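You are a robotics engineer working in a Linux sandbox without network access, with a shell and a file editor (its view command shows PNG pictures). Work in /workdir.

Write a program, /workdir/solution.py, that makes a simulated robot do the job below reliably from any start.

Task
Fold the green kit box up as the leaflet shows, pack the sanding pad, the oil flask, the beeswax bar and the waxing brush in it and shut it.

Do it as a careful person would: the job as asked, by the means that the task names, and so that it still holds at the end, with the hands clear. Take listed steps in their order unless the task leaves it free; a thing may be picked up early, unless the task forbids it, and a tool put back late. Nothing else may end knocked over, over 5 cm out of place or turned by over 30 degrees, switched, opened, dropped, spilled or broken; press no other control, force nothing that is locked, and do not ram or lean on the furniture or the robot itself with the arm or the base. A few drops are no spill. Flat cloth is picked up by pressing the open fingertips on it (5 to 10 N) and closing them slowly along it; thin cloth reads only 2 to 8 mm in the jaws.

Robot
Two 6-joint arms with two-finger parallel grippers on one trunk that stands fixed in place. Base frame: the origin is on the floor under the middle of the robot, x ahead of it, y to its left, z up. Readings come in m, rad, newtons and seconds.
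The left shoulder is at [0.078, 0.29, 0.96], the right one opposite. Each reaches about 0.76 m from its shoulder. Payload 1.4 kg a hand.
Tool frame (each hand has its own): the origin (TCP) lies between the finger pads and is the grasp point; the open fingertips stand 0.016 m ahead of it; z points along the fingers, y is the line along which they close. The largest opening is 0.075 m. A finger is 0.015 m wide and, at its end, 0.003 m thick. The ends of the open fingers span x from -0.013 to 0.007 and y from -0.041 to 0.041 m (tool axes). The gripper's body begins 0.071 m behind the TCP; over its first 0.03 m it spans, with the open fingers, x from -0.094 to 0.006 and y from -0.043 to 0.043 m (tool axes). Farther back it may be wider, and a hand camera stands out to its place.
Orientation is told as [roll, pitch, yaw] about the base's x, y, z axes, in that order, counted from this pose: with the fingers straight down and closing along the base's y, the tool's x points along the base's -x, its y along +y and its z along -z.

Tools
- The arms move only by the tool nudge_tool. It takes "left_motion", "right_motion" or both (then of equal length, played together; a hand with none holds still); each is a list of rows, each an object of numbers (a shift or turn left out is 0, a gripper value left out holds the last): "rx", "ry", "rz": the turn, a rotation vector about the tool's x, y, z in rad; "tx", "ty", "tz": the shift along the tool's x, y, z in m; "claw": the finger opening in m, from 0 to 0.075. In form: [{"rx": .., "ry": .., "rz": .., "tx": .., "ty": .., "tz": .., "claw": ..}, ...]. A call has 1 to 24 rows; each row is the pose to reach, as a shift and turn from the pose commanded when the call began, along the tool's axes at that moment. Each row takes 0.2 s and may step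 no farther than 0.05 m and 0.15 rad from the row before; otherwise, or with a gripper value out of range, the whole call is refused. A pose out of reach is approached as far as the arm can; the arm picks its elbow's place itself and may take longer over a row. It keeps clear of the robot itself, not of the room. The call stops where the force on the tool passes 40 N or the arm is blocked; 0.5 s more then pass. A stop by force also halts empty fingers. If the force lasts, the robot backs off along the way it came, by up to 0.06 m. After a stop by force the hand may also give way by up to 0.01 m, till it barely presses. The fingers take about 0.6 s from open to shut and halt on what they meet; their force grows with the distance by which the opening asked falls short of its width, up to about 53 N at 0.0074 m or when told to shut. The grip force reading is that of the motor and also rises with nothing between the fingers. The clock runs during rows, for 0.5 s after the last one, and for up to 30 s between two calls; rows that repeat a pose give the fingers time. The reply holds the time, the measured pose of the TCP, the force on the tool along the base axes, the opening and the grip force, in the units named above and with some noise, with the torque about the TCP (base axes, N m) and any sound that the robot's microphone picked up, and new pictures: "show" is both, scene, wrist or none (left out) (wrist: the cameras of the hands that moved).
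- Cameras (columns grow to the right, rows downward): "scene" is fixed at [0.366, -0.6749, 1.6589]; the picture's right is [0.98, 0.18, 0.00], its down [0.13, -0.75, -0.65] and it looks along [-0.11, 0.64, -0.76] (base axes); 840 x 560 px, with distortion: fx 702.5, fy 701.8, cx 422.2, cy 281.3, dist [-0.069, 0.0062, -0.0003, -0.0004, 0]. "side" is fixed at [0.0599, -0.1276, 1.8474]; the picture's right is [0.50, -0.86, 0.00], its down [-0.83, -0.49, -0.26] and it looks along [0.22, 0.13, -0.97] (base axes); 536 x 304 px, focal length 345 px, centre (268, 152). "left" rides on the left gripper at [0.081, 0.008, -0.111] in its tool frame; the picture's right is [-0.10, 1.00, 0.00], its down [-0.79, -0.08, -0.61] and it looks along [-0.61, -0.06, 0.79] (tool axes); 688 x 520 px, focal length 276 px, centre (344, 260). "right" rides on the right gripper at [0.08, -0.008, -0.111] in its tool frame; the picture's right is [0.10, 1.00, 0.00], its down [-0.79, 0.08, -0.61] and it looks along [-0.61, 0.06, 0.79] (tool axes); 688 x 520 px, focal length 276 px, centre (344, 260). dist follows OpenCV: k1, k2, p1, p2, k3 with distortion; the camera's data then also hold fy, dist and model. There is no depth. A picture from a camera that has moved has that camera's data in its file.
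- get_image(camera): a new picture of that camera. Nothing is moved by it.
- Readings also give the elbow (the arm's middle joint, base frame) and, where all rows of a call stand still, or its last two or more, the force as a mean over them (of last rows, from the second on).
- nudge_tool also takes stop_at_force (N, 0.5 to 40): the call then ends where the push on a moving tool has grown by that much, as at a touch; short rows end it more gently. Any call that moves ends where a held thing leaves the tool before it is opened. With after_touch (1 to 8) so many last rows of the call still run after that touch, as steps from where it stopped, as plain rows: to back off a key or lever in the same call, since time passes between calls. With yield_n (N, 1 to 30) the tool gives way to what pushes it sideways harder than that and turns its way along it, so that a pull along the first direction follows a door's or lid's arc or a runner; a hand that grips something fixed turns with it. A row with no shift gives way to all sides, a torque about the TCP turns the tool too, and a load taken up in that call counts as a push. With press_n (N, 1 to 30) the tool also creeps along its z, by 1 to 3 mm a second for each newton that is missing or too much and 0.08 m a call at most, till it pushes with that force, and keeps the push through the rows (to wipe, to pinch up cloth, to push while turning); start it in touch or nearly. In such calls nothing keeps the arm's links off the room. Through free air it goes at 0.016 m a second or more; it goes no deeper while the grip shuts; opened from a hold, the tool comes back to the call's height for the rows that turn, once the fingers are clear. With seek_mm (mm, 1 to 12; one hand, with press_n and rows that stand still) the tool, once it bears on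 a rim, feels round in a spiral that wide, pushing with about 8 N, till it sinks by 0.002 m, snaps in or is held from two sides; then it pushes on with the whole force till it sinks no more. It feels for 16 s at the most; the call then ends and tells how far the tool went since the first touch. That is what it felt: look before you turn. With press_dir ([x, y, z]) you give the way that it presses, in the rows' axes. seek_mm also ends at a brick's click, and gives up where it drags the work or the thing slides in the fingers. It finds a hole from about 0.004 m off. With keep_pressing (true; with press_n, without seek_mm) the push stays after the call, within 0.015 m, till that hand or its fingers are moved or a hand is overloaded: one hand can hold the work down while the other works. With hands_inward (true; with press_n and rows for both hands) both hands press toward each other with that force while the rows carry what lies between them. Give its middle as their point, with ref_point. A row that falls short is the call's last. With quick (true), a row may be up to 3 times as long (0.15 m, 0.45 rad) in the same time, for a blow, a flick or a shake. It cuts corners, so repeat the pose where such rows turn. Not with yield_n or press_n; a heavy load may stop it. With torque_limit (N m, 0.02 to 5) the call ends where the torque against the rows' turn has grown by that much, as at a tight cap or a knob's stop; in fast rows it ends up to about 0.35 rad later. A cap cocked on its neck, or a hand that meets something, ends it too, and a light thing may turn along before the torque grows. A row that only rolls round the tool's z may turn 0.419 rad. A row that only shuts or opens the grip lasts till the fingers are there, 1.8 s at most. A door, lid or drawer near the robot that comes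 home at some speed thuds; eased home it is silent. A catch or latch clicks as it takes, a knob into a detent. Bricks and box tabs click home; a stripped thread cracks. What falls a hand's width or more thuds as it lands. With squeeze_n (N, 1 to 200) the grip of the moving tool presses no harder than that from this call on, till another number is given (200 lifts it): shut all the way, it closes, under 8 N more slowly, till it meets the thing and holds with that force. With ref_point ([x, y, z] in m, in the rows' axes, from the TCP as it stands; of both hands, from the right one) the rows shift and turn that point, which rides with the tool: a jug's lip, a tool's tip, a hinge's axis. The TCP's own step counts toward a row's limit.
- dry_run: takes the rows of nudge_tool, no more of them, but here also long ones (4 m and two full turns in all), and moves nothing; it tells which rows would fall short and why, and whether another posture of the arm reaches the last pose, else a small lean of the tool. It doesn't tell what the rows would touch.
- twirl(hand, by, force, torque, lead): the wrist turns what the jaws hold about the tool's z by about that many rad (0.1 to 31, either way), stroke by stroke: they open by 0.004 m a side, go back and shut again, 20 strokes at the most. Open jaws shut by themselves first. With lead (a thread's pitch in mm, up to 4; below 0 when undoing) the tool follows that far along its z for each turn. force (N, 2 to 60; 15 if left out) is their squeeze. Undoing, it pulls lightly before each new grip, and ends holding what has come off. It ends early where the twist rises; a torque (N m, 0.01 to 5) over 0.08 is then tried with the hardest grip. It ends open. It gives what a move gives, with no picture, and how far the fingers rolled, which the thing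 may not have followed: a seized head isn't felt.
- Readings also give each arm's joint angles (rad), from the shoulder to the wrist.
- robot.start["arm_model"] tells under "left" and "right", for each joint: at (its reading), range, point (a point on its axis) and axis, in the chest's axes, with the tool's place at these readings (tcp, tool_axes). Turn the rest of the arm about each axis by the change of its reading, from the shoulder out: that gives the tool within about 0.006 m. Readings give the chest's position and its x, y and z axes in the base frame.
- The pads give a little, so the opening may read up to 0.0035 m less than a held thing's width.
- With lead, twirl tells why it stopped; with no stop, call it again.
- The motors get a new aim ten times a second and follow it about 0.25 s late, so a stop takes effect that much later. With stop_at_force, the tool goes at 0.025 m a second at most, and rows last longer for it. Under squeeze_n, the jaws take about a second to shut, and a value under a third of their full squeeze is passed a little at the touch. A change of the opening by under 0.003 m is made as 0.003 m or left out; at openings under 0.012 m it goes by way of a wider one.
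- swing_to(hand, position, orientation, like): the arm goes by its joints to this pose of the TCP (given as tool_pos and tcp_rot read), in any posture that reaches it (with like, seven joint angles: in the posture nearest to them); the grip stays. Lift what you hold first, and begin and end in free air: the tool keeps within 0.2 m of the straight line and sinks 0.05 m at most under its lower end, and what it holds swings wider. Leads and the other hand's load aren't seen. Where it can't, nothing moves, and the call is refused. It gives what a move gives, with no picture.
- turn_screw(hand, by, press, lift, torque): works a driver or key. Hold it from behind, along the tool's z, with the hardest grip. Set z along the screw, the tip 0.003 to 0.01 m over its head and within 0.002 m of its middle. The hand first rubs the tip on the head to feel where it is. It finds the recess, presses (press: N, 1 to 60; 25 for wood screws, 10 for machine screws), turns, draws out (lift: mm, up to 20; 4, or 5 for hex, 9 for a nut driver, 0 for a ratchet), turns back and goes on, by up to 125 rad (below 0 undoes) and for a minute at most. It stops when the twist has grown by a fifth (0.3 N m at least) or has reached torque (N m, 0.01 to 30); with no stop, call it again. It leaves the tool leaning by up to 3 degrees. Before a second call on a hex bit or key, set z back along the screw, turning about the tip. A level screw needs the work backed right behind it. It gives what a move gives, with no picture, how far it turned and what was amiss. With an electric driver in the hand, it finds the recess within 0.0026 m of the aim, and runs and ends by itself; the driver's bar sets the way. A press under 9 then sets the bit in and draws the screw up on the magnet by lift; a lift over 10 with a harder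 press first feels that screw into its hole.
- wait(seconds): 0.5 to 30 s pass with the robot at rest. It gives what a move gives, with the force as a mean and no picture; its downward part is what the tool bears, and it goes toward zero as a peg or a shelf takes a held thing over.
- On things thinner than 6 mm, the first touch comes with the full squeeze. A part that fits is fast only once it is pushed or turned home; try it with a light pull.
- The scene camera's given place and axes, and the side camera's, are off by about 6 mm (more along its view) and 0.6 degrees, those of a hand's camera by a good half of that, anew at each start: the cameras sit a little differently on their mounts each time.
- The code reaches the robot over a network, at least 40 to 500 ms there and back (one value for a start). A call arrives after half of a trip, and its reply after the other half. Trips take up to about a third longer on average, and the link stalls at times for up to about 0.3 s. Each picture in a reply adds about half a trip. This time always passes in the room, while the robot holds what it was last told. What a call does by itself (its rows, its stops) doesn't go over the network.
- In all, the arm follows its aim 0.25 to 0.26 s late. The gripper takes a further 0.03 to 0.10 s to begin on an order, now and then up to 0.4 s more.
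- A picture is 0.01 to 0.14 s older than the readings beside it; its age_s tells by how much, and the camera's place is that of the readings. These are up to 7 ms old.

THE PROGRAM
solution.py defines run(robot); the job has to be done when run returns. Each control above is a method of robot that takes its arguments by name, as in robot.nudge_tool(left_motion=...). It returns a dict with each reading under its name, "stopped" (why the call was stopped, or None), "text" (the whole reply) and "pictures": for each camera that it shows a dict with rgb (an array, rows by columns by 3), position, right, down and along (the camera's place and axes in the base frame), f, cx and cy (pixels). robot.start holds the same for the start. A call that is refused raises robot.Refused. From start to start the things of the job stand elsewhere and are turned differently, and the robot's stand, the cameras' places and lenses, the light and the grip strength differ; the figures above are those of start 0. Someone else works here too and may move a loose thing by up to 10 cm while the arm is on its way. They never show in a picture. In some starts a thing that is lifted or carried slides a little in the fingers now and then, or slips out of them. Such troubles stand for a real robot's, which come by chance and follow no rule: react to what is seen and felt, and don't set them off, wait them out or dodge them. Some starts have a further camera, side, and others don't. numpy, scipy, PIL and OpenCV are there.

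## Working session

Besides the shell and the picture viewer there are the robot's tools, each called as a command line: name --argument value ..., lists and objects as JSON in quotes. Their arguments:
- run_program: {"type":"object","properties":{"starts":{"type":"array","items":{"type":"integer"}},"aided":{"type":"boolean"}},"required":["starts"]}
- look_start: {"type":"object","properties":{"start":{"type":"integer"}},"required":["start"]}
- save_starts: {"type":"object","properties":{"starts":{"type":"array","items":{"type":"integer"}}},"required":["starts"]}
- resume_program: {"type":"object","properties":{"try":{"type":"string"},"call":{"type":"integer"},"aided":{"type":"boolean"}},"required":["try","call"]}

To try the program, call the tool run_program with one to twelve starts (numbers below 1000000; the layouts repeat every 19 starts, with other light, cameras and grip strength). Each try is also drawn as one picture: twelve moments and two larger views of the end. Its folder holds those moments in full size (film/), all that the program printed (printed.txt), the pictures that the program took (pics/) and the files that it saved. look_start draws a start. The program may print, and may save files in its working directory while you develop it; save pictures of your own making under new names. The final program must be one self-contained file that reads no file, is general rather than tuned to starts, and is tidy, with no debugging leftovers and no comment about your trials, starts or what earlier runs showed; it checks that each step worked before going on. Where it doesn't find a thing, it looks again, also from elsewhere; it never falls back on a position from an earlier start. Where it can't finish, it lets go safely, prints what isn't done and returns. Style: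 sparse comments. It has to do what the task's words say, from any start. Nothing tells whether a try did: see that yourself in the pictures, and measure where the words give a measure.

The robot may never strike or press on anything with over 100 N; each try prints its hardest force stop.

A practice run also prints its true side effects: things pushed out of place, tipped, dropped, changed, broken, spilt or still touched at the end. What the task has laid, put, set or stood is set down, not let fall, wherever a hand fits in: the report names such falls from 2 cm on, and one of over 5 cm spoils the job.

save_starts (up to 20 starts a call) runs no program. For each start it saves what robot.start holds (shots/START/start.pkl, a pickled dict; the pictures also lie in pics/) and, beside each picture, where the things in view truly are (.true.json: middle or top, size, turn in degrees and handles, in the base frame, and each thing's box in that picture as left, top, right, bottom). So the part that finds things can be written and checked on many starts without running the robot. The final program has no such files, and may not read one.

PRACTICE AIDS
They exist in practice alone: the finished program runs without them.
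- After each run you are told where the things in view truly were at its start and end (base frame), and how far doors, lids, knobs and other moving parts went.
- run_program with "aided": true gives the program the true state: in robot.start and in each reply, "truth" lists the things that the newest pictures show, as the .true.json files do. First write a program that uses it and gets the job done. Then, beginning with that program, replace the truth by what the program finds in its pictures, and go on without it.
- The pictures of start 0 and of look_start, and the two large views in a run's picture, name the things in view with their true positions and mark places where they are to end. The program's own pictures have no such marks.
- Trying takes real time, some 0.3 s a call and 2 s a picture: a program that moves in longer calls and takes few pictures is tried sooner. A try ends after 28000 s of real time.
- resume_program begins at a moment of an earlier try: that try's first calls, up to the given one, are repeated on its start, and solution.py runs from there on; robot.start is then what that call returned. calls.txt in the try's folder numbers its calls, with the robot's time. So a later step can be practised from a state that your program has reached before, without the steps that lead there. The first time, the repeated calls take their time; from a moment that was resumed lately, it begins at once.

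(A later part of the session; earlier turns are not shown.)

```bash
cd /workdir; cat src/rig.py src/survey.py src/dev.py
```

```text
# ---------------------------------------------------------------- moving
HOPELESS = 60


class Trouble(Exception):
    pass


class Setback(Trouble):
    pass


class Step:
    """A pose of the hand, with its opening, the force that it pushes with, and the box as it then stands.

    Where the work can give way in one direction only, that is its normal, and load is the force expected along it.
    """

    def __init__(self, T, claw=None, push=np.zeros(3), point=(0, 0, TIP_Z), box=None, normal=None, load=0.0, slant=np.zeros(3)):
        self.T, self.claw, self.push, self.point, self.box = T, claw, push, point, box
        self.normal, self.load, self.slant = normal, load, slant


def tip_of(T):
    return apply(T, (0, 0, TIP_Z))


def stand_gap(spheres):
    return gaps_to_block(spheres[:-5], np.eye(4), (-0.3, -0.5, 0), (0.15, 0.5, 0.89)).min() - 0.026


def other(hand):
    return HANDS[hand == 'left']


class Rig:
    carrying = None

    def __init__(self, robot):
        self.robot, self.reply = robot, robot.start
        self.arms = {hand: Arm(hand, robot.start) for hand in HANDS}
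        self.sight = Sight(self.arms, robot.start['pictures'])
        self.leaflet = None
        self.sounds = []
        self.holder = self.holding = None

    def note(self, reply):
        self.reply = reply
        for arm in self.arms.values():
            arm.read(reply)
        self.sounds += [word for word in ('click', 'thud') if word in reply['text']]

    @property
    def box(self):
        return self.sight.box

    def pictures(self, *cameras):
        out = []
        for name in cameras:
            if name in HANDS or name in self.sight.mounts:
                data = self.robot.get_image(camera=name)['pictures'][name]
                if name in HANDS:
                    self.arms[name].q = ik(name, cam_pose(data) @ inv(self.arms[name].mount))[0]
                out.append(self.sight.prepare(name, data))
        return out

    def look(self, *cameras):
        found = []
        for picture in self.pictures(*cameras):
            if picture.camera in HANDS and picture.camera != self.holder:
                self.sight.drift(picture.camera)
                self.sight.see_fingers(picture)
            found.append(self.sight.fit(picture))
        return max(found)

    def send(self, paths, rest=0, **options):
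        """Plays the steps of one or both hands."""
        count = max(map(len, paths.values())) + rest
        rows, last = [], {hand: self.arms[hand].cmd for hand in paths}
        for i in range(count):
            steps = {hand: path[min(i, len(path) - 1)] for hand, path in paths.items()}
            goal = {hand: self.arms[hand].command(step) for hand, step in steps.items()}
            parts = max(len(line(last[hand], goal[hand], 0.048, 0.145)) for hand in paths)
            rows += [{hand: (between(last[hand], goal[hand], (j + 1) / parts), steps[hand].claw) for hand in paths} for j in range(parts)]
            last = goal
        for k in range(0, len(rows), 24):
            motions = {hand + '_motion': self.arms[hand].rows([row[hand] for row in rows[k:k + 24]]) for hand in paths}
            reply = self.robot.nudge_tool(**motions, **options)
            self.note(reply)
            if reply['stopped']:
                for arm in self.arms.values():
                    arm.resync(reply)
                if 'left the tool' in reply['stopped'] and not self.carrying:
                    return self.send({**({self.holder: [self.holding]} if self.holder else {}), **{hand: path[-1:] for hand, path in paths.items()}}, 1, **options)
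                self.holder = None
                raise Setback(reply['stopped'])
            if 'out of reach' in reply['text']:
                self.fell_short(reply['text'])
        for hand in paths:
            if np.linalg.norm(tip_of(self.arms[hand].pose) - tip_of(self.arms[hand].goal)) > 0.04:
                self.reset(hand)
                raise Setback(f'the {hand} hand did not go where it was told')

    def fell_short(self, text):
        say('  SHORT', [l for l in text.split('\n') if 'out of reach' in l])

    def reset(self, hand):
        """Brings the arm's aim back to where the hand is."""
        target = np.array(self.reply[hand + '_tool_pos']) + 0.01 * EZ, self.reply[hand + '_tcp_rot']
        self.note(self.robot.swing_to(hand=hand, position=list(map(float, target[0])), orientation=list(map(float, target[1])), like=self.reply[hand + '_joint angles']))
        self.arms[hand].resync({hand + '_tool_pos': target[0], hand + '_tcp_rot': target[1]})
        if self.holder == hand:
            self.holder = None

    def move(self, hand, T, claw=None, step=0.03, **options):
        self.send({hand: [Step(P, claw) for P in line(self.arms[hand].goal, T, step)]}, **options)

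    def follow(self, hand, steps, limit=14.0, gain=0.7):
        """Goes step by step against a load, making up for what the soft joints fall short."""
        arm = self.arms[hand]
        free, extra = arm.bias, 0.0
        for step in steps:
            if step.normal is not None:
                force = np.clip(0.7 * step.load + extra, 0, limit)
                arm.bias = free + arm.levers(arm.q) @ (force * step.slant) / STIFFNESS
            self.send({hand: [step]})
            if step.normal is None:
                arm.make_up(gain, limit)
            else:
                behind = (tip_of(step.T) - tip_of(arm.pose)) @ step.normal
                extra = force - 0.7 * step.load + gain * behind / ((arm.levers(arm.q) @ step.normal) ** 2 / STIFFNESS).sum()
            self.trace(hand, step)

    def trace(self, hand, step):
        pass

    def ease(self, hand, steps, rows=5):
        """Goes through the steps while giving up what follow has made up."""
        arm = self.arms[hand]
        arm.fade = arm.bias / rows
        self.send({hand: steps}, rest=max(0, rows - len(steps)))
        arm.bias, arm.fade = np.zeros(6), np.zeros(6)

    # ------------------------------------------------------------ choosing how to hold the hand
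    def spheres(self, hand):
        arm = self.arms[hand]
        return arm_spheres(hand, arm.pose, arm.width, arm.q)

    def swept(self, hand, steps):
        arm = self.arms[hand]
        return np.vstack([arm_spheres(hand, s.T, arm.width if s.claw is None else s.claw, arm.joints_for(s.T)[0]) for s in steps])

    def reach_cost(self, hand, T):
        q, short = self.arms[hand].joints_for(T)
        over = np.maximum(np.maximum(Q_LOW - q, q - Q_HIGH) + rad(12), 0) / rad(6)
        return (over ** 4).sum() + (max(0, short + 0.04) / 0.018) ** 4, q

    def room_cost(self, hand, step, q, rival, free=False):
        """How near the arm comes to the furniture, the box and the other arm; free: the fingertips count too."""
        S = arm_spheres(hand, step.T, self.arms[hand].width if step.claw is None else step.claw, q)
        want = np.clip(0.2 * SETBACK - 0.006, 0.015 if free else -1, 0.025)
        near = (SETBACK > 0.05) | free
        gaps = {'table': (S[:, 2] - S[:, 3] - TABLE - want)[near],
                'leaflet': gaps_to_block(S, self.leaflet, (0, -0.225, 0), (0.05, 0.225, 0.31)) - np.maximum(want, 0.004),
                'stand': 2 * stand_gap(S),
                'box': ((step.box or self.box).gaps(S) - want * 0.7)[near],
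                'arm': gaps_between(S, rival) - 0.02 if rival is not None else np.ones(1)}
        self.tight = {name: gap.min() for name, gap in gaps.items()}
        return sum((max(0, -gap) / 0.006) ** 3 for gap in self.tight.values())

    def strain_cost(self, hand, step, q):
        """How near the command for the step's force comes to the most that the joints take, and to the stand."""
        offsets = self.arms[hand].yielding(q, step.push + min(step.load, 14) * step.slant, step.point)
        if not offsets.any():
            return 0.0
        aim = q + offsets
        over = np.maximum(np.maximum(Q_LOW - aim, aim - Q_HIGH), 0).max()
        return (max(0, np.abs(offsets).max() / MOST_OFFSET - 0.7) / 0.2) ** 2 + (over / 0.05) ** 2 + (max(0, -stand_gap(arm_spheres(hand, fk(hand, aim), OPEN, aim))) / 0.003) ** 3

    def cost(self, hand, steps, rival, ceiling=np.inf, free=False):
        reach = [self.reach_cost(hand, step.T) for step in steps]
        worst = max(c for c, _ in reach) + sum(np.abs(a[1] - b[1]).max() > 2.5 for a, b in zip(reach, reach[1:])) * 100
        room = 0.0
        for step, (_, q) in zip(steps, reach):
            if worst + room >= ceiling:
                break
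            room = max(room, self.room_cost(hand, step, q, rival, free) + self.strain_cost(hand, step, q))
        return worst + room

    def choose(self, hand, options, steps_of, rival=None, ceiling=HOPELESS, free=False):
        """Of (dislike, option) pairs, the option whose steps are best in reach and clear, and its cost."""
        best, pick = ceiling, None
        for dislike, option in sorted(options, key=lambda pair: pair[0]):
            if dislike >= best:
                break
            cost = dislike + self.cost(hand, steps_of(option), rival, best - dislike, free)
            if cost < best:
                best, pick = cost, option
        return pick, best

    # ------------------------------------------------------------ through free air
    def joint_path(self, hand, poses):
        arm = self.arms[hand]
        qs = [arm.joints_for(T)[0] for T in poses]
        out = []
        for a, b in zip(qs, qs[1:]):
            count = int(np.abs(b - a).max() / 0.11) + 1
            out += [arm.true_pose(a + (b - a) * (i + 1) / count, np.zeros(6)) for i in range(count)]
        return out

    def raised(self, hand, T, height):
        """The pose lifted till the fingertips are that high over the table, drawn in as far as the reach needs."""
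        T = shifted(T, EZ * max(0, TABLE + height - apply(T, (0, 0, TIP_Z))[2]))
        inward = unit((BASES[hand] - T[:3, 3]) * [1, 1, 0])
        q = self.arms[hand].joints_for(T)[0]
        for _ in range(12):
            q, short = self.arms[hand].joints_for(T)
            if short < -0.01:
                break
            T = shifted(T, 0.01 * inward)
        return self.arms[hand].true_pose(np.clip(q, Q_LOW + 0.04, Q_HIGH - 0.04), np.zeros(6))

    def route(self, hand, T, claw):
        """The clearest of some ways to the pose: out from where the hand is, over, and in."""
        arm, rival = self.arms[hand], self.spheres(other(hand))
        here, best = arm.goal, (np.inf, None)
        ways = [(height * 8 + 0.7 * by_home + 6 * (out + into), height, by_home, out, into)
                for height, by_home, out, into in product((0.08, 0.12, 0.17, 0.23, 0.28), (0, 1, 2), (0, 0.05), (0, 0.05))]
        for dislike, height, by_home, out, into in sorted(ways):
            if dislike >= best[0] or best[0] < 3:
                break
            start, end = here @ frame(p=-out * EZ), T @ frame(p=-into * EZ)
            top, over = self.raised(hand, start, height), self.raised(hand, end, height)
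            via = [self.raised(hand, home_pose(hand), height)] * (by_home == 2) + [self.raised(hand, between(top, over, 0.5) @ frame(p=-0.1 * EZ), height)] * (by_home == 1)
            leaving = self.joint_path(hand, [here] + line(here, start, 0.025) + line(start, top, 0.025))
            coming = self.joint_path(hand, [top] + via + line(over, end, 0.025) + line(end, T, 0.025))
            steps = [Step(P) for P in leaving] + [Step(P, claw) for P in coming]
            cost = dislike
            for step in steps:
                free = min(np.linalg.norm(tip_of(step.T) - tip_of(P)) for P in (here, T)) > 0.045
                cost = max(cost, dislike + self.room_cost(hand, step, arm.joints_for(step.T)[0], rival, free) * (1 if free else 0.3))
                if cost >= best[0]:
                    break
            else:
                best = cost, steps
        return best

    def travel(self, hand, T, claw=None):
        self.travel_cost, steps = self.route(hand, T, claw)
        self.send({hand: thinned(self.arms[hand].goal, steps) + [Step(T, claw)]})


def thinned(T, steps):
    """The steps without those that lie close to the one before."""
    out = []
    for step in steps:
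        if len(line(T, step.T, 0.015, 0.06)) > 1:
            out.append(step)
            T = step.T
    return out


def home_pose(hand):
    return frame(DOWN, (0.33, 0.33 if hand == 'left' else -0.36, TABLE + 0.19))


# ---------------------------------------------------------------- getting to know the place
def find_box(rig, pictures):
    sight = rig.sight
    sight.locate([(picture, sight.camera(picture.camera)) for picture in pictures])
    return max([sight.fit(picture) for picture in sorted(pictures, key=lambda picture: picture.camera in HANDS)])


def find_leaflet(rig, pictures):
    """The pose of the leaflet, from the line along which table turns into paper; None if that isn't seen."""
    cell, length = 0.004, 105
    near = rig.box.pose[0, 3] + 0.05
    grid = np.stack(np.meshgrid(np.arange(0, 0.3, cell), np.arange(-0.45, 0.45, cell), [0], indexing='ij'), -1)[:, :, 0]
    best = (0.08, None)
    for yaw in range(-12, 13):
        F = frame(turn(EZ, yaw), (near, rig.box.pose[1, 3], TABLE))
        votes, weights = 0, 0.2
        for picture in pictures:
            uv = picture.project(rig.sight.camera(picture.camera), apply(F, grid.reshape(-1, 3))).reshape(*grid.shape[:2], 2)
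            red, green, blue = (sample(picture.rgb[..., i], uv) + 5 for i in range(3))
            pale, clear = blue / np.maximum(red, green), sample(picture.clear, uv)
            weight = clear[4:] * clear[:-4] * (1 if picture.camera == 'scene' else 0.3)
            votes += weight * np.clip(np.minimum(np.log(blue[4:] / blue[:-4]), 2 * (pale[4:] - pale[:-4])), -0.1, 0.3)
            weights += weight
        score = cv2.blur(votes / weights, (length, 3), borderType=cv2.BORDER_CONSTANT) * (1 - grid[2:-2, :, 0])
        i, j = np.unravel_index(score.argmax(), score.shape)
        if score[i, j] > best[0]:
            best = score[i, j], frame(turn(EZ, yaw) @ turn(EY, 33), apply(F, grid[i + 2, j]))
    return best[1]


def viewing(hand, target, option):
    swing, lean, roll, distance = option
    way = BASES[hand] - target
    R = turn(EZ, deg(np.arctan2(way[1], way[0])) + swing) @ turn(EY, lean) @ turn(EZ, 180 - swing + roll) @ DOWN
    return at_point(R, target, (-0.01, 0, distance))


def calibrate(rig, hand):
    """The hand looks at the blank in several postures, which shows how far its readings are off."""
    s = 1 if hand == 'left' else -1
    for spot, wish in (((0, -0.03), (0, 0, 0)), ((0, -0.08), (-50 * s, 35, -70 * s)), ((0, -0.03), (0, 35, 0)), ((0, 0), (55 * s, 35, 80 * s)), ((0, -0.03), (0, 12, 95 * s))):
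        target = apply(rig.box.pose, (*spot, 0))
        options = [(((np.array(change) / (25, 10, 25, 0.03)) ** 2).sum(), np.r_[wish, 0.11] + change)
                   for change in product((0, 25, -25), (0, 10, 20), (0, 25, -25), (0, 0.04))]
        option, _ = rig.choose(hand, options, lambda o: [Step(viewing(hand, target, o), OPEN)], rig.spheres(other(hand)), 12, True)
        if option is not None:
            rig.travel(hand, viewing(hand, target, option), OPEN)
            rig.look(hand)

import pickle, base64, zlib, time
np.set_printoptions(precision=1, suppress=True, linewidth=170)
LOG = None
def say(*a): print(*a, file=LOG, flush=True) if LOG else print(*a)
def short(n): return ''.join(w[0] for w in n.split()) if ' ' in n else n[:2]
EDGE = {(372, 185): .165}
class Spy:
    def __init__(self, robot, g): self.robot, self.g, self.start, self.Refused = robot, g, robot.start, robot.Refused; self.cmd = {h: g.arms[h].cmd for h in HANDS}
    def get_image(self, **k): r = self.robot.get_image(**k); self.g.seen(r); return r
    def wait(self, **k): r = self.robot.wait(**k); self.g.seen(r); return r
    def swing_to(self, **k):
        r = self.robot.swing_to(**k); self.g.seen(r); h = k['hand']; say('  SWING', h, r['stopped'])
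        self.cmd[h] = read_pose({h + '_tool_pos': k['position'], h + '_tcp_rot': k['orientation']}, h); return r
    def nudge_tool(self, **k):
        rows = {h: [(self.cmd[h] @ frame(expm([w['r' + c] for c in 'xyz']), [w['t' + c] for c in 'xyz']), w.get('claw')) for w in k[h + '_motion']] for h in HANDS if h + '_motion' in k}
        r = self.robot.nudge_tool(**k); self.g.seen(r)
        for h in rows: self.cmd[h] = read_pose(r, h) if r['stopped'] else rows[h][-1][0]
        self.g.record.append(dict(call=self.g.calls, rows=rows, opt={a: b for a, b in k.items() if 'motion' not in a}, reply={a: b for a, b in r.items() if a != 'pictures'}))
        if r['stopped']:
            self.cmd = {h: read_pose(r, h) for h in HANDS}
            say('  STOPPED', r['stopped'])
            for h in rows: say('  STOP call', self.g.calls, h, 'rows', len(rows[h]), 'q', deg(ik(h, read_pose(r, h))[0]), 'last', deg(ik(h, rows[h][-1][0])[0]))
        return r
def dump(g):
    d = {k: v for k, v in g.__dict__.items() if k not in ('robot', 'reply', 'arms', 'sight', 'holding', 'log', 'record')}
    s = g.holding
    d.update(arm_dicts={h: dict(a.__dict__) for h, a in g.arms.items()}, sight_dict={k: v for k, v in g.sight.__dict__.items() if k not in ('arms', 'known', 'last')}, hold_state=s and (s.T, s.claw, s.push, s.point))
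    return pickle.dumps(d)
def restore(g, data):
    g.__dict__.update(pickle.loads(data))
    g.arms = {h: Arm.__new__(Arm) for h in HANDS}; g.sight = Sight.__new__(Sight)
    g.sight.__dict__.update(g.__dict__.pop('sight_dict'), arms=g.arms, known=(None, None))
    for h, d in g.__dict__.pop('arm_dicts').items(): g.arms[h].__dict__.update(d, x=g.sight.x[Sight.PARTS[h]])
    s = g.__dict__.pop('hold_state'); g.holding = s and Step(*s)
    return g
class DevRig(Rig):
    parts = 1; verbose = True; blind = False
    def __init__(self, robot, state=None):
        self.calls = 0; self.true = dict.fromkeys(PANELS, 0.0); self.things = {}; self.log = []
        if state: restore(self, zlib.decompress(base64.b64decode(state))); self.sounds = []; self.reply = robot.start
        else: Rig.__init__(self, robot)
        self.record = []; self.robot = Spy(robot, self)
        self.calls -= 1; self.seen(robot.start)
    def mark(self, name):
        open(f'ck_{name}_{self.calls}.txt', 'w').write(base64.b64encode(zlib.compress(dump(self))).decode())
        say('MARK', name, self.calls, 't', self.time, self.status())
    def seen(self, r):
        self.calls += 1; self.time = r.get('time', getattr(self, 'time', 0))
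        if 'click' in r['text'] or 'thud' in r['text']: say('  SOUND', [l for l in r['text'].split('\n') if 'click' in l or 'thud' in l])
        for x in r.get('truth') or []:
            if 'now' in x: self.true[x['name'][14:].replace('lid wing', 'wing').replace('lid flap', 'flap')] = x['now']
            else: self.things[x['name']] = x
        t = {x['name'][14:]: x for x in r.get('truth') or []}
        if 'back wall' not in t and not self.sight.tipped and 'centre' in t.get('lid flap', {}):
            b = rad(np.arange(0, 92, 0.5)); l, f = rad(self.true['lid']), rad(self.true['flap']); B = self.true_pose(); c = apply(inv(B), t['lid flap']['centre'])
            z = 0.0015 + .053 * np.sin(b) + .1378 * np.sin(b + l) + .0222 * np.sin(b + l + f); y = -.0741 - .053 * np.cos(b) - .1378 * np.cos(b + l) - .0222 * np.cos(b + l + f)
            self.true['back wall'] = deg(b[np.argmin((z - c[2]) ** 2 + (y - c[1]) ** 2)])
    def true_pose(self):
        b = self.things['green kit box']
        return frame(turn(EZ, b['yaw'] + 180), (*b['centre'][:2], TABLE))
    def peek(self):
        self.sight.expect({k: v for k, v in self.true.items() if k != 'base'}, 1.0)
        if self.blind: B = self.true_pose(); self.sight.x[56:59] = B[0, 3], B[1, 3], np.arctan2(B[1, 0], B[0, 0])
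    def status(self):
        if 'green kit box' not in self.things: return ''
        b = self.things['green kit box']
        return ' '.join(f'{short(k)}={v:.0f}' for k, v in self.true.items() if abs(v) > 1.5) + f" | {b['centre'][0]:.3f} {b['centre'][1]:.3f} {b['yaw']:.0f}" + (f" tilt {b['tilt']}" if b['tilt'] else '')
    def belief(self):
        b = self.box
        return ' '.join(f'{short(k)}={v:.0f}' for k, v in b.angles.items() if abs(v) > 1.5) + f" | {b.pose[0, 3]:.3f} {b.pose[1, 3]:.3f} {deg(wrap(self.sight.x[58] + np.pi)):.0f}"
    def trace(self, h, s):
        if self.verbose:
            a = self.arms[h]; B = self.box.pose[:3, :3]
            want = ' '.join(f'{short(k)}:{v:.0f}' for k, v in s.box.angles.items() if abs(v - self.box.angles[k]) > 2) if s.box else ''
            say(f'   {self.calls} {h[0]} {want} err', (apply(a.pose, s.point) - apply(s.T, s.point)) @ B * 1000, 'load', a.load(a.spring - a.q) @ B, f'w {a.width * 1000:.0f}/{-1 if s.claw is None else s.claw * 1000:.0f} g {a.grip:.0f}', self.status())
    def held_state(self):
        if self.holder:
            a = self.arms[self.holder]; say('   holder', self.holder, 'tip err', (apply(a.pose, self.holding.point) - apply(self.holding.T, self.holding.point)) * 1000, 'load', a.load(a.spring - a.q), 'F', a.force)
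    def planned(self, hand, what, option, cost, steps_of):
        tight = {}; reach = 0; self.held_state()
        for s in steps_of(option):
            c, q = self.reach_cost(hand, s.T); reach = max(reach, c); self.room_cost(hand, s, q, self.spheres(other(hand)))
            for k, v in self.tight.items(): tight[k] = min(v, tight.get(k, 1))
        say(f'{hand[0]} {what}', str(option).replace('np.float64', ''), f'cost {cost:.1f} reach {reach:.1f}', {k: round(v * 1000) for k, v in tight.items() if v < 0})
    def pictures(self, *cams):
        if self.blind: return []
        out = Rig.pictures(self, *cams)
        for i, p in enumerate(out): self.log.append(dict(cam=p.camera, call=self.calls - len(out) + 1 + i, state=zlib.compress(dump(self))))
        return out
    def look(self, *cams):
        if self.blind: self.peek(); return 1.0
        tips = {h: apply(inv(self.box.pose), tip_of(self.arms[h].pose)) for h in cams if h in HANDS}
        f = Rig.look(self, *cams)
        say(f'  {self.calls} look', *cams, f'{f:.2f}', *[(apply(inv(self.box.pose), tip_of(self.arms[h].pose)) - t) * 1000 for h, t in tips.items()], self.belief(), ' TRUE', self.status())
        return f
    def snap(self, *cams): self.pictures(*cams)
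def run(robot):
    global LOG
    LOG = open('log.txt', 'w')
    g = DevRig(robot, STATE)
    try: play(g)
    except Trouble as e: say('TROUBLE', e); print('TROUBLE', e)
    finally:
        say('END', g.calls, g.time, g.status())
        pickle.dump(g.log, open('log.pkl', 'wb')); pickle.dump((g.record, {h: a.__dict__ for h, a in g.arms.items()}), open('record.pkl', 'wb'))
STATE = None
```

```bash
cd /workdir; cat src/fold.py src/p1.py src/p2.py
```

```text
# ---------------------------------------------------------------- folding
CREASE = 1.2  # N m that a metre of crease resists with


def resistance(name, angle, rest):
    """The moment of a crease that is bent on from where it rests."""
    return CREASE * PANELS[name].width * np.clip((angle - rest) / (12 + 0.9 * rest), 0, 1)


def hand_axes(F, tilt, lean, roll, skew=0):
    """Pointing at a panel that lies flat in F, tilted over its crease and leaning along it; at roll 0 the jaws close across it."""
    return F[:3, :3] @ turn(EY, -tilt) @ turn(EZ, skew) @ turn(EX, -lean) @ turn(EZ, roll) @ tool(-EZ, x=EY)


def finger_points(claw, side):
    sides = (1, -1) if side == 0 else (side,)
    return np.vstack([(EDGES + [0, claw / 2, 0]) * [1, s, 1] for s in sides])


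def against(box, name, R, along, overlap, side=0, back=0.0, flank=True):
    """The pose in which a finger of the shut hand (side 0: both) touches a panel's outer face, its tip that far from the free edge,
    and the place on the panel where it touches. With flank, a panel that has not come upright yet is met by the finger's flank on its edge.
    """
    F, panel = box.frames[name], PANELS[name]
    out, normal = F[:3, 0], F[:3, 2]
    edge = apply(F, (panel.length, along, -CARD / 2))
    if flank and normal[2] > 0:
        tip, away = edge - EZ * min(overlap, edge[2] - TABLE - 0.003), np.cross(F[:3, 1], EZ)
    else:
        tip, away = edge - overlap * out, -normal
    T = at_point(R, tip, (0.002, 0, TIP_Z))
    p = (apply(T, finger_points(0, side)) - edge) @ F[:3, :3]
    depth = p[:, 2] / -(away @ normal)
    reach = p[:, 0] + depth * (away @ out)
    on = (reach < 0.001) & (p[:, 1] + along > panel.low[1]) & (p[:, 1] + along < panel.high[1])
    first = np.argmax(np.where(on, depth, -1 - reach))
    return shifted(T, away * (back + depth[first])), (panel.length + reach[first], along + p[first, 1])


def pushing(box, name, T, load):
    """A step that pushes a panel on, slanting toward its crease while it lies low so that its edge stays on the finger."""
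    F = box.frames[name]
    return Step(T, 0.0, box=box, normal=F[:3, 2], load=load, slant=F[:3, 2] - F[:3, 0] * np.interp(F[2, 2], (0.2, 0.9), (0.1, 1.0)))


def hold_steps(box, option, force=20.0):
    name, spot, heading, lean, roll = option
    R = turn(EZ, heading) @ turn(EY, lean) @ turn(EZ, roll) @ DOWN
    own = (0.007 if R[2, 0] < 0 else -0.003, 0, TIP_Z)
    return [Step(at_point(R, apply(box.frames[name], (*spot, 0)) + EZ * CARD / 2, own), 0.0, -force * EZ, own)]


def hold_options(hand, box, holds):
    options = []
    for rank, (name, spot) in enumerate(holds):
        way = BASES[hand] - apply(box.frames[name], (*spot, 0))
        home = deg(np.arctan2(way[1], way[0]))
        options += [(0.4 * rank + (swing / 60) ** 2 + ((lean - 38) / 16) ** 2 + (roll % 180 != 0) * 0.3, (name, spot, round(home + swing), lean, roll))
                    for swing, lean, roll in product(range(-80, 81, 20), (15, 28, 38, 46), range(0, 360, 45))]
    return options


def take_hold(rig, hand, step):
    height = 0.012 + 0.04 * rig.sight.tipped
    rig.travel(hand, shifted(step.T, height * EZ), 0.0)
    rig.send({hand: [Step(shifted(step.T, z * EZ)) for z in np.arange(height - 0.012, 0, -0.008)] + [Step(step.T, 0.0, step.push * part, step.point) for part in (0, 0.2, 0.5, 0.8, 1)]}, rest=1)
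    rig.holder, rig.holding = hand, step


def let_go(rig):
    if rig.holder:
        hand, step = rig.holder, rig.holding
        rig.holder = None
        rig.send({hand: [Step(step.T, 0.0, step.push * part, step.point) for part in (0.6, 0.3, 0)] + [Step(shifted(step.T, z * (EZ - step.T[:3, 2]) / 2)) for z in (0.012, 0.03)]})


def swept_card(boxes):
    """Points on the edges of the panels that move from box to box, as spheres that may be passed more closely than an arm."""
    pts = [np.zeros((0, 3))]
    for a, b in zip(boxes, boxes[1:]):
        change = {name: b.angles[name] - angle for name, angle in a.angles.items()}
        moving = [any(abs(change[link]) > 3 for link in lineage(name)) for name in NAMES]
        for t in np.linspace(0, 1, int(sum(map(abs, change.values())) / 8) + 2):
            frames = list(a.folded({name: a.angles[name] + t * by for name, by in change.items()}).frames.values())
            pts += [apply(frames[i], EDGE_AT[EDGE_PANEL == i][::2]) for i in np.flatnonzero(moving)]
    pts = np.vstack(pts)
    return np.c_[pts, np.full(len(pts), -0.005)]


def assign(rig, what, options, steps_of, holds):
    """Chooses which hand does a job and how, and has the other one hold the box down."""
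    box, plans = rig.box, []
    if rig.holder and rig.held in holds:
        hand = other(rig.holder)
        option, cost = rig.choose(hand, options, steps_of, rig.spheres(rig.holder))
        plans.append((cost - 3, hand, option, None))
    for hand in HANDS:
        ceiling = min([HOPELESS] + [plan[0] for plan in plans])
        option, cost = rig.choose(hand, options, steps_of, None, ceiling)
        if option is None:
            continue
        helper = other(hand)
        busy = np.vstack([rig.swept(hand, steps_of(option)), swept_card([step.box for step in steps_of(option)])])
        hold, _ = rig.choose(helper, hold_options(helper, box, holds), lambda o: hold_steps(box, o), busy, 400)
        if hold is None:
            continue
        steps = hold_steps(box, hold)
        option, cost = rig.choose(hand, options, steps_of, rig.swept(helper, steps))
        plans.append((cost + rig.cost(helper, steps, busy) + 0.4 * holds.index(hold[:2]), hand, option, hold))
    cost, hand, option, hold = min(plans, key=lambda plan: plan[0], default=(0, None, None, None))
    if option is None:
        raise Trouble(f'no way to {what}')
    if hold:
        let_go(rig)
        step, = hold_steps(box, hold)
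        if gaps_between(rig.spheres(hand), rig.swept(other(hand), [step])).min() < 0.08:
            rig.travel(hand, home_pose(hand))
        take_hold(rig, other(hand), step)
        rig.held = hold[:2]
    rig.planned(hand, what, (option, hold), cost, lambda _: steps_of(option))
    return hand, option


def approach(rig, hand, pose_of, claw):
    """Travels to a pose close to the work, looks from there, and makes up for what that shows."""
    rig.travel(hand, pose_of(), claw)
    rig.sight.loosen(0.002)
    rig.look(hand)
    rig.follow(hand, [Step(pose_of())], limit=3)


def peel(rig, names, places, holds, down=14.0, squeeze=8.0, inward=6.0):
    """Lifts a low panel's edge: one fingertip rests on the card inside the crease, the other pinches the edge up."""
    length = sum(PANELS[name].length for name in names)
    rest = sum(rig.box.angles[name] for name in names)

    def grip(option, angle, inside=min(0.016, 0.069 - length), pin=None):
        along, lean, roll, skew, _ = option
        H = rig.box.crease(names[0])
        span = np.array([inside + length * np.cos(rad(angle)) + 0.005 * (angle == 0), length * np.sin(rad(angle))])
        R = hand_axes(H, deg(np.arctan2(span[1], span[0])) - 3, lean, roll, skew)
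        width = min(OPEN, np.linalg.norm(span) / np.cos(rad(skew)))
        own = np.array([0.007 if R[2, 0] < -0.02 else -0.003, np.sign(-R[:, 1] @ H[:3, 0]) * width / 2, TIP_Z])
        pin = apply(H, (-inside, along, CARD / 2)) if pin is None else pin
        point = own * [1, np.interp(angle, (0, 6), (0.3, 1)), 1] + R[2] * span[1]
        push = -down * EZ - inward * H[:3, 0] * np.interp(angle, (0, 50), (1, 0.8))
        return Step(at_point(R, pin, own), width, push, point, rig.box.folded({name: (rest + angle) / len(names) for name in names})), own

    options = [(i * 0.2 + (lean / 25) ** 2 + (skew / 7) ** 2 + ((50 - top) / 12) ** 2, (along, lean, roll, skew, top))
               for (i, along), lean, roll, skew, top in product(enumerate(places), (0, 15, -15, 28, -28, 38, -38), (0, 180), (0, 10, -10, 18, -18), (50, 43, 36, 29))]
    hand, option = assign(rig, 'lift the ' + names[-1], options, lambda o: [grip(o, angle)[0] for angle in (0, o[-1])], holds)
    arm, top = rig.arms[hand], option[-1]
    approach(rig, hand, lambda: shifted(grip(option, 0)[0].T, (0.012 + length * np.sin(rad(rest))) * EZ), grip(option, 0)[0].claw)
    start, own = grip(option, 0)
    rig.follow(hand, [Step(shifted(start.T, z * EZ)) for z in (0.005, 0.003)], limit=3)
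    rig.send({hand: [Step(start.T, None, -part * down * EZ, start.point) for part in (0.15, 0.4, 0.7, 1)] + [start]}, rest=1)
    rig.trace(hand, start)
    rig.send({hand: [Step(start.T, 0.0, start.push, start.point)]}, squeeze_n=squeeze)
    rig.trace(hand, start)
    pin = apply(arm.pose, own * [1, arm.width / start.claw, 1])
    pin[2] = TABLE + CARD
    inside = max(0.0, arm.width * np.cos(rad(option[3])) - length + 0.002)
    for angles in np.array_split(np.linspace(0, top, top // 3)[1:], 2):
        steps = [grip(option, angle, inside, pin)[0] for angle in angles]
        rig.send({hand: [Step(step.T, None, step.push, step.point) for step in steps]})
        rig.trace(hand, steps[-1])
        if arm.width < length - 0.012:
            break
    last = steps[-1]
    rig.send({hand: [Step(last.T, OPEN, -0.6 * down * EZ, own)] * 2}, squeeze_n=200)
    rig.ease(hand, [Step(last.T, None, -0.3 * down * EZ, own), Step(last.T), Step(shifted(last.T, 0.015 * EZ))])
    rig.sight.expect({name: kept_angle((rest + angles[-1] - 4) / len(names)) for name in names}, 6)
    rig.snap(hand, 'scene')


def overhang(R, F):
    """How far the shut fingers' flank that faces the crease hangs over."""
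    p = finger_points(0, 0) @ R.T
    low, high = p[p[:, 2] < p[:, 2].min() + 0.005], p[p[:, 2] < p[:, 2].min() + 0.025]
    return deg(np.arctan2((low @ F[:3, 0]).min() - (high @ F[:3, 0]).min(), 0.02))


def fold_over(rig, name, top, places, holds):
    """Pushes a raised panel over with the shut fingers, then lets it spring back to what it keeps."""
    panel = PANELS[name]
    H, rest = rig.box.crease(name), rig.box.angles[name]
    deep = 0.38 * panel.length
    first = min(deep, panel.length * np.sin(rad(rest)) - 0.003)

    def push(option, angle, back=0.0):
        along, tilt, lean, roll = option
        now = rig.box.folded({name: angle})
        overlap = np.interp(angle, (55, 90), (first, deep))
        T, (out, _) = against(now, name, hand_axes(H, tilt, lean, roll), along, overlap, back=back)
        return pushing(now, name, T, resistance(name, angle, rest) / max(out, panel.length - overlap))

    hang = {pose: overhang(hand_axes(H, *pose), H) for pose in product((-25, -15, -5, 5, 15, 25), (0, 15, -15, 30, -30, 42, -42), range(0, 360, 45))}
    options = [(i * 0.2 + (max(0, h + 5) / 12) ** 2 + (pose[0] / 30) ** 2 + (pose[1] / 30) ** 2 + (pose[2] % 90 != 0) * 0.3, (along, *pose))
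               for i, along in enumerate(places) for pose, h in hang.items() if h < 45]
    hand, option = assign(rig, 'fold the ' + name, options, lambda o: [push(o, rest, 0.008), push(o, 80), push(o, top)], holds)
    approach(rig, hand, lambda: shifted(push(option, rest, 0.008).T, 0.008 * EZ), 0.0)
    rig.follow(hand, [Step(push(option, rest, 0.006).T)] * 2, limit=3)
    angles = np.linspace(rest, top, int((top - rest) / 9) + 2)
    rig.follow(hand, [push(option, angle, -0.002 * (angle < 45)) for angle in angles] + [push(option, top)])
    kept = kept_angle(top)
    rig.ease(hand, [push(option, angle) for angle in np.linspace(top, kept - 10, 12)] + [push(option, kept - 10, 0.006)], rows=8)
    rig.sight.expect({name: kept}, 6)


def fold_ear(rig, name, holds, top=157):
    """One finger sweeps the ear in, the other backs the side wall, and the jaws close the fold."""
    rest, upward = rig.box.angles[name], np.sign(rig.box.crease(name)[2, 1])

    def touch(option, angle, back=0.0):
        tilts, lean, side = option
        wall = rig.box.frames[PANELS[name].parent]
        tilt = rad(np.interp(angle, (20, 110), tilts))
        R = tool(-wall[:3, 0] * np.cos(tilt) - wall[:3, 2] * np.sin(tilt), y=side * wall[:3, 2]) @ turn(EY, lean)
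        overlap = np.interp(angle, (80, 150), (0.016, 0.026))
        return against(rig.box.folded({name: angle}), name, R, -0.009 * upward, overlap, side, back, flank=False)

    def push(option, angle, back=0.0):
        T, side, wall = touch(option, angle, back)[0], option[2], rig.box.frames[PANELS[name].parent]
        behind = (apply(T, finger_points(0, -side)[::4]) - wall[:3, 3]) @ wall[:3, :3]
        claw = np.clip(behind[behind[:, 0] < 0.053, 2].max() + CARD / 2 + np.interp(angle, (90, 130), (0.006, 0)), 0, OPEN) if angle > 15 else 0.0
        return Step(T @ frame(p=(0, -side * claw / 2, 0)), claw, box=rig.box.folded({name: angle}))

    def tipping(option, angle):
        """A touch high up and near the crease would tip the side wall instead of turning the ear."""
        out, along = touch(option, angle)[1]
        return (0.027 + upward * along) / max(out, 0.005) * np.cos(rad(angle))

    options = [((first / 25) ** 2 + (last / 8) ** 2 + (lean / 25) ** 2 + sum((tipping(option, angle) / 0.9) ** 4 for angle in (25, 50)), option)
               for first, last, lean, side in product((-10, 0, 15, 30), (0, 8, 16), (0, 12, -12, 24, -24, 34, -34), (1, -1))
               for option in [((first, last), lean, side)]]
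    hand, option = assign(rig, 'fold the ' + name, options, lambda o: [push(o, rest, 0.012), push(o, 50), push(o, 100), push(o, top)], holds)
    approach(rig, hand, lambda: push(option, rest, 0.012).T, 0.0)
    angles = np.linspace(rest, top, int((top - rest) / 15) + 2)
    rig.follow(hand, [push(option, angle) for angle in angles] + [push(option, top)], limit=6)
    kept = kept_angle(top)
    rig.ease(hand, [push(option, angle) for angle in np.linspace(top, kept - 8, 10)])
    rig.sight.expect({name: kept}, 6)


FRONT = ('front wall', 'wall top', 'inner wall')


def roll_front(rig, holds):
    """Pushes the front wall up by its inner wall, rolls that over the ears and pinches its tabs home."""
    box = rig.box
    H = box.crease('front wall')
    rest = sum(box.angles[name] for name in FRONT)
    first = min(0.012, apply(box.frames['inner wall'], (0.052, 0, -CARD / 2))[2] - TABLE - 0.003)

    # how far the three creases are bent in all, and of that the front wall and the wall top
    path = np.array([(rest, box.angles['front wall'], box.angles['wall top']), (86, 16, 14), (100, 38, 10), (136, 74, 10), (180, 79, 12), (215, 84, 16), (245, 88, 33), (266, 90, 53)])

    def state(total):
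        wall, top = (np.interp(total, path[:, 0], path[:, i]) for i in (1, 2))
        return rig.box.folded({'front wall': wall, 'wall top': top, 'inner wall': total - wall - top})

    def push(option, total, back=0.0):
        along, tilt, lean, roll, steep = option
        now = state(total)
        R = hand_axes(H, np.interp(total, (50, 135, 185, 225, 270), (tilt, -steep, -steep, -8, 8)), lean, roll)
        side = np.sign(-R[:, 1] @ H[:3, 0])
        T, _ = against(now, 'inner wall', R, along, np.interp(total, (55, 90), (first, 0.012)), side, back, flank=total < 90)
        claw = np.interp(total, (100, 135), (0, 0.058))
        if total > 140:
            claw = min(0.058, trailing_gap(now, T, side) + np.interp(total, (175, 200), (0.005, 0)))
        wall = now.frames['front wall']
        force = -wall[:3, 0] * np.interp(total, (rest, 45, 86, 100, 136, 155, 200, 270), (0, 5, 4.5, 3, 3, 5.5, 6, 2)) + wall[:3, 2] * np.interp(total, (86, 100, 136, 155), (0, 1.5, 1.5, 0))
        return Step(T @ frame(p=(0, -side * claw / 2, 0)), claw, force, (0, side * claw / 2, TIP_Z), now)

    def trailing_gap(now, T, side):
        F = now.frames['front wall']
        p = (apply(T, finger_points(0, -side)) - F[:3, 3]) @ F[:3, :3]
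        way = -side * T[:3, 1] @ F[:3, :3]
        gap = (p[:, 2] + CARD / 2) / -way[2]
        reach = p[:, 0] + gap * way[0]
        return max(0.0, gap[reach < max(0.0545, reach.min() + 0.001)].max())

    options = [((along / 0.02) ** 2 + ((tilt + 15) / 12) ** 2 + (lean / 18) ** 2 + ((28 - steep) / 8) ** 2, (along, tilt, lean, roll, steep))
               for along, tilt, lean, roll, steep in product((0, 0.015, -0.015), (-15, -5, 5, 15), (0, 12, -12, 24, -24), (0, 180), (28, 20))]
    hand, option = assign(rig, 'fold the front wall', options, lambda o: [push(o, rest, 0.008)] + [push(o, total) for total in (100, 139, 180, 220, 266)], holds)
    approach(rig, hand, lambda: shifted(push(option, rest, 0.008).T, 0.008 * EZ), 0.0)
    rig.follow(hand, [Step(push(option, rest, 0.006).T)] * 2, limit=3)
    totals = np.r_[np.linspace(rest, 86, 9), 90, 95, np.arange(100, 136, 9), np.arange(136, 267, 10)]
    rig.follow(hand, [push(option, total, -0.002 * (total < 45)) for total in totals], limit=5)
    rig.sight.expect({name: 90 for name in PANELS if 'side' in name or 'front ear' in name or name in FRONT}, 1)
    rig.mark('rolled')
    seat_tabs(rig, hand)


HEEL = np.array([-0.085, 0, -0.071])


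def seat_tabs(rig, hand, lean=24, force=25):
    """With the double wall between the jaws, the hand leans till its heel bears on the wall's top, and presses."""
    arm, H = rig.arms[hand], rig.box.crease('front wall')
    back = -H[:3, 1] * np.sign(H[:3, 1] @ arm.goal[:3, 0])
    R = tool(-EZ, x=-back) @ turn(EY, lean)
    T = at_point(R, apply(H, (-0.0035, 0, 0.058)) + 0.05 * back, HEEL)
    say('heel z', apply(T, HEEL)[2] - TABLE, 'tip', tip_of(T)[2] - TABLE, 'reach', rig.reach_cost(hand, T), rig.room_cost(hand, Step(T, 0.012), arm.joints_for(T)[0], rig.spheres(other(hand))), {k: round(v * 1000) for k, v in rig.tight.items()})
    rig.ease(hand, [Step(P, 0.014) for P in line(arm.pose, T, 0.01, 0.06)])
    rig.trace(hand, Step(T, point=HEEL)); rig.snap(hand, other(hand), 'scene')
    for k in range(3):
        rig.send({hand: [Step(T, 0.012, -force * part * EZ, HEEL) for part in (0.25, 0.5, 0.75, 1)[3 * (k > 0):]]}, rest=1)
        rig.trace(hand, Step(T, point=HEEL))
        T = shifted(T, EZ * min(0, (apply(arm.pose, HEEL) - apply(T, HEEL))[2]))
    rig.snap(hand, other(hand), 'scene')
    rig.send({hand: [Step(T, 0.0, -force * EZ, HEEL)]}, rest=3)
    rig.trace(hand, Step(T, point=HEEL))
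    rig.send({hand: [Step(T, 0.03, -force * part * EZ, HEEL) for part in (1, 1, 0.6, 0.3, 0)] + [Step(shifted(T, 0.01 * EZ))]})
    rig.trace(hand, Step(T, point=HEEL))

BASE=[('base',s) for s in ((0,-0.03),(0,0.03),(0,-0.05),(0,0.05),(0,0))]
def opening(g):
    if not g.blind:
        P=[g.sight.prepare(c,d) for c,d in g.robot.start['pictures'].items()]
        say('found', find_box(g,P), g.belief(), g.status()); g.leaflet=find_leaflet(g,P)
    for h in HANDS: g.travel(h, home_pose(h))
    g.look('scene','side')
    for h in HANDS: calibrate(g,h); g.travel(h, home_pose(h))
    g.mark('cal')
def until(g,done,op,*a,n=4):
    for k in range(n):
        if done(): return
        try: op(g,*a)
        except Setback as e: say('SETBACK',e); g.sight.loosen(0.01)
        g.snap('scene',*[h for h in HANDS if h!=g.holder]); g.peek(); say('=>',g.status())
    if not done(): raise Trouble('gave up')
def sides(g):
    for name in sorted(('right side','left side'), key=lambda n: -g.box.frames[n][0,3]):
        until(g,lambda: g.box.angles[name]>14, peel,[name],[0,0.03,-0.03,0.055,-0.055],BASE)
        until(g,lambda: g.box.angles[name]>70, fold_over,name,155,[0,0.03,-0.03,0.05,-0.05],BASE,n=2)
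    g.mark('sides')
def ears(g,end,holds=BASE):
    for name in (f'right {end} ear',f'left {end} ear'): until(g,lambda: g.box.angles[name]>72, fold_ear,name,holds,n=2)
    g.mark(end+'ears')
def front(g):
    until(g,lambda: sum(g.box.angles[n] for n in FRONT)>12, peel,['wall top','inner wall'],[0,0.012,-0.012],BASE)
    g.mark('peeled')
    until(g,lambda: g.box.angles['inner wall']>85, roll_front,BASE,n=1)
    g.mark('tray')
def play(g):
    opening(g); sides(g); ears(g,'front'); front(g)

LID=[('lid',(o,a)) for o,a in ((0.02,0),(0.0,0),(0.02,0.03),(0.02,-0.03),(0.05,0),(-0.015,0))]
RIM=[('wall top',(0.0035,a)) for a in (0,0.04,-0.04,0.07,-0.07)]
LID_MOMENT = 0.23

def shut_lid(rig, holds, span=0.07, pin=0.01):
    """One hand pushes the lid over and holds it ajar on both fingertips, the other tucks the flap in."""
    wall, lid, kept = (rig.box.angles[name] for name in ('back wall', 'lid', 'flap'))
    rest = wall + lid

    def state(total, flap=kept):
        upright = min(wall + total - rest, np.interp(total, (140, 160), (90, 87)))
        return rig.box.folded({'back wall': upright, 'lid': total - upright, 'flap': flap})

    def push(option, total, back=0.0, more=0.0):
        along, tilt, lean, roll, low = option
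        now = state(total)
        R = hand_axes(now.crease('back wall'), max(total - 180, np.interp(total, (60, 110), (-tilt, -low))), lean, roll)
        side = np.sign(-R[:, 1] @ now.crease('back wall')[:3, 0])
        overlap = np.interp(total, (45, 95), (0.02, PANELS['lid'].length - span - pin))
        T, (out, _) = against(now, 'lid', R, along, overlap, side, back, flank=total < 65)
        claw = np.interp(total, (60, 100), (0, span))
        inward = now.frames['lid'][:3, 2]
        pinning = np.interp(total - 180 + low, (0, 10), (0, 9))
        turning = max(0.0, resistance('lid', total, rest) - pinning * pin) / (out + PANELS['back wall'].length * (total < 90)) + more
        point = (0.002, side * claw / 2 * (turning - pinning) / (turning + pinning + 1e-9), TIP_Z)
        return Step(T @ frame(p=(0, -side * claw / 2, 0)), claw, turning * inward + pinning * unit(inward - EZ), point, now)

    options = [((along / 0.03) ** 2 + ((tilt - 50) / 15) ** 2 + (lean / 25) ** 2 + ((45 - low) / 8) ** 2, (along, tilt, lean, roll, low))
               for along, tilt, lean, roll, low in product((0, 0.025, -0.025), (50, 40), (0, 15, -15, 30, -30), (0, 180), (45, 38))]
    hand, option = assign(rig, 'shut the lid', options, lambda o: [push(o, rest, 0.01)] + [push(o, a) for a in (45, 65, 90, 120, 145) if a > rest], holds)
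    helper = other(hand)
    approach(rig, hand, lambda: push(option, rest, 0.012).T, 0.0)
    marks = [rest] + [a for a in (55, 80, 100, 120, 133, 145) if a > rest + 6]
    for a, b in zip(marks, marks[1:]):
        rig.send({hand: [push(option, c) for c in np.linspace(a, b, int((b - a) / 5) + 1)[1:]]}); rig.trace(hand, push(option, b)); rig.arms[hand].make_up(0.5, 2)
    rig.sight.expect({name: state(145).angles[name] for name in ('back wall', 'lid')}, 4)
    rig.snap('scene', *HANDS); rig.mark('half')
    let_go(rig)
    rig.trace(hand, push(option, 145))

    def tuck(option, total, flap, back=0.0):
        along, tilt, lean, roll = option
        now = state(total, flap)
        T, (out, _) = against(now, 'flap', hand_axes(now.crease('front wall'), -tilt, lean, roll), along, 0.014, back=back, flank=False)
        return Step(T, 0.0, now.frames['flap'][:3, 2] * resistance('flap', flap, kept) / 0.03, box=now)
    options = [((along / 0.025) ** 2 + ((tilt - 35) / 20) ** 2 + (lean / 30) ** 2 + (roll % 90 != 0) * 0.3, (along, tilt, lean, roll))
               for along, tilt, lean, roll in product((0, 0.02, -0.02), (45, 35, 25, 15, 5), (0, 15, -15, 30, -30, 42, -42), range(0, 360, 45))]
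    grip, cost = rig.choose(helper, options, lambda o: [tuck(o, 155, kept, 0.012), tuck(o, 160, 100)], rig.swept(hand, [push(option, a) for a in (155, 165)]))
    rig.planned(helper, 'tuck', grip, cost, lambda o: [tuck(o, 155, kept, 0.012), tuck(o, 160, 100)])
    way = rig.box.crease('front wall')[:3, 0]
    rig.travel(helper, shifted(tuck(grip, 155, kept, 0.012).T, 0.04 * way), 0.0)
    rig.send({hand: [push(option, a) for a in (148, 151, 153, 155)]}); rig.trace(hand, push(option, 155))
    rig.sight.expect({name: state(155).angles[name] for name in ('back wall', 'lid')}, 4)
    rig.sight.loosen(0.006); rig.look('scene', helper); rig.snap(hand)
    total = rig.box.angles['back wall'] + rig.box.angles['lid']
    rig.follow(helper, [tuck(grip, total, kept, b) for b in (0.012, 0.004, 0.0)], limit=3)
    rig.mark('ready')
    for t, flap in zip((155, 155, 155, 156, 158, 161, 164), (kept + 12, 78, 88, 97, 101, 100, 99)):
        steps = {helper: [tuck(grip, t + (total - 155) * (t < 157), flap)], hand: [push(option, t, more=2 * (t > 157))]}
        rig.send(steps); rig.trace(helper, steps[helper][0]); rig.trace(hand, steps[hand][0]); rig.arms[helper].make_up(0.6, 4)
    rig.snap('scene', *HANDS)
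    last = steps[helper][0]
    rig.ease(helper, [Step(shifted(last.T, d * (way + 0.5 * EZ))) for d in (0, 0.005, 0.015, 0.03, 0.05)]); rig.trace(helper, last)
    rig.send({hand: [push(option, b, more=4) for b in (168, 172, 176, 180)]}); rig.trace(hand, push(option, 180))
    s = push(option, 182, more=10)
    rig.ease(hand, [s]); rig.trace(hand, s); rig.snap('scene', other(hand)); rig.mark('pressed')
    rig.send({hand: [Step(s.T, None, f * s.push, s.point) for f in (0.6, 0.3, 0)] + [Step(shifted(s.T, z * EZ)) for z in (0.01, 0.03, 0.06)]}); rig.trace(hand, s)
    rig.peek()
    for h in HANDS: rig.travel(h, home_pose(h))
    rig.snap('scene'); say(rig.status())
    rig.robot.wait(seconds=20); rig.snap('scene', *HANDS); say(rig.status())

def play(g):
    until(g,lambda: g.box.angles['flap']>40, fold_over,'flap',100,[0,0.02,-0.02],LID,n=2)
    g.verbose=True
    g.travel('right',home_pose('right'))
    s=g.holding; let_go(g); g.sight.tipped=False; g.true['back wall']=19; g.travel('left',home_pose('left')); g.snap('scene'); g.peek(); g.mark('folded')
    shut_lid(g,RIM)
```

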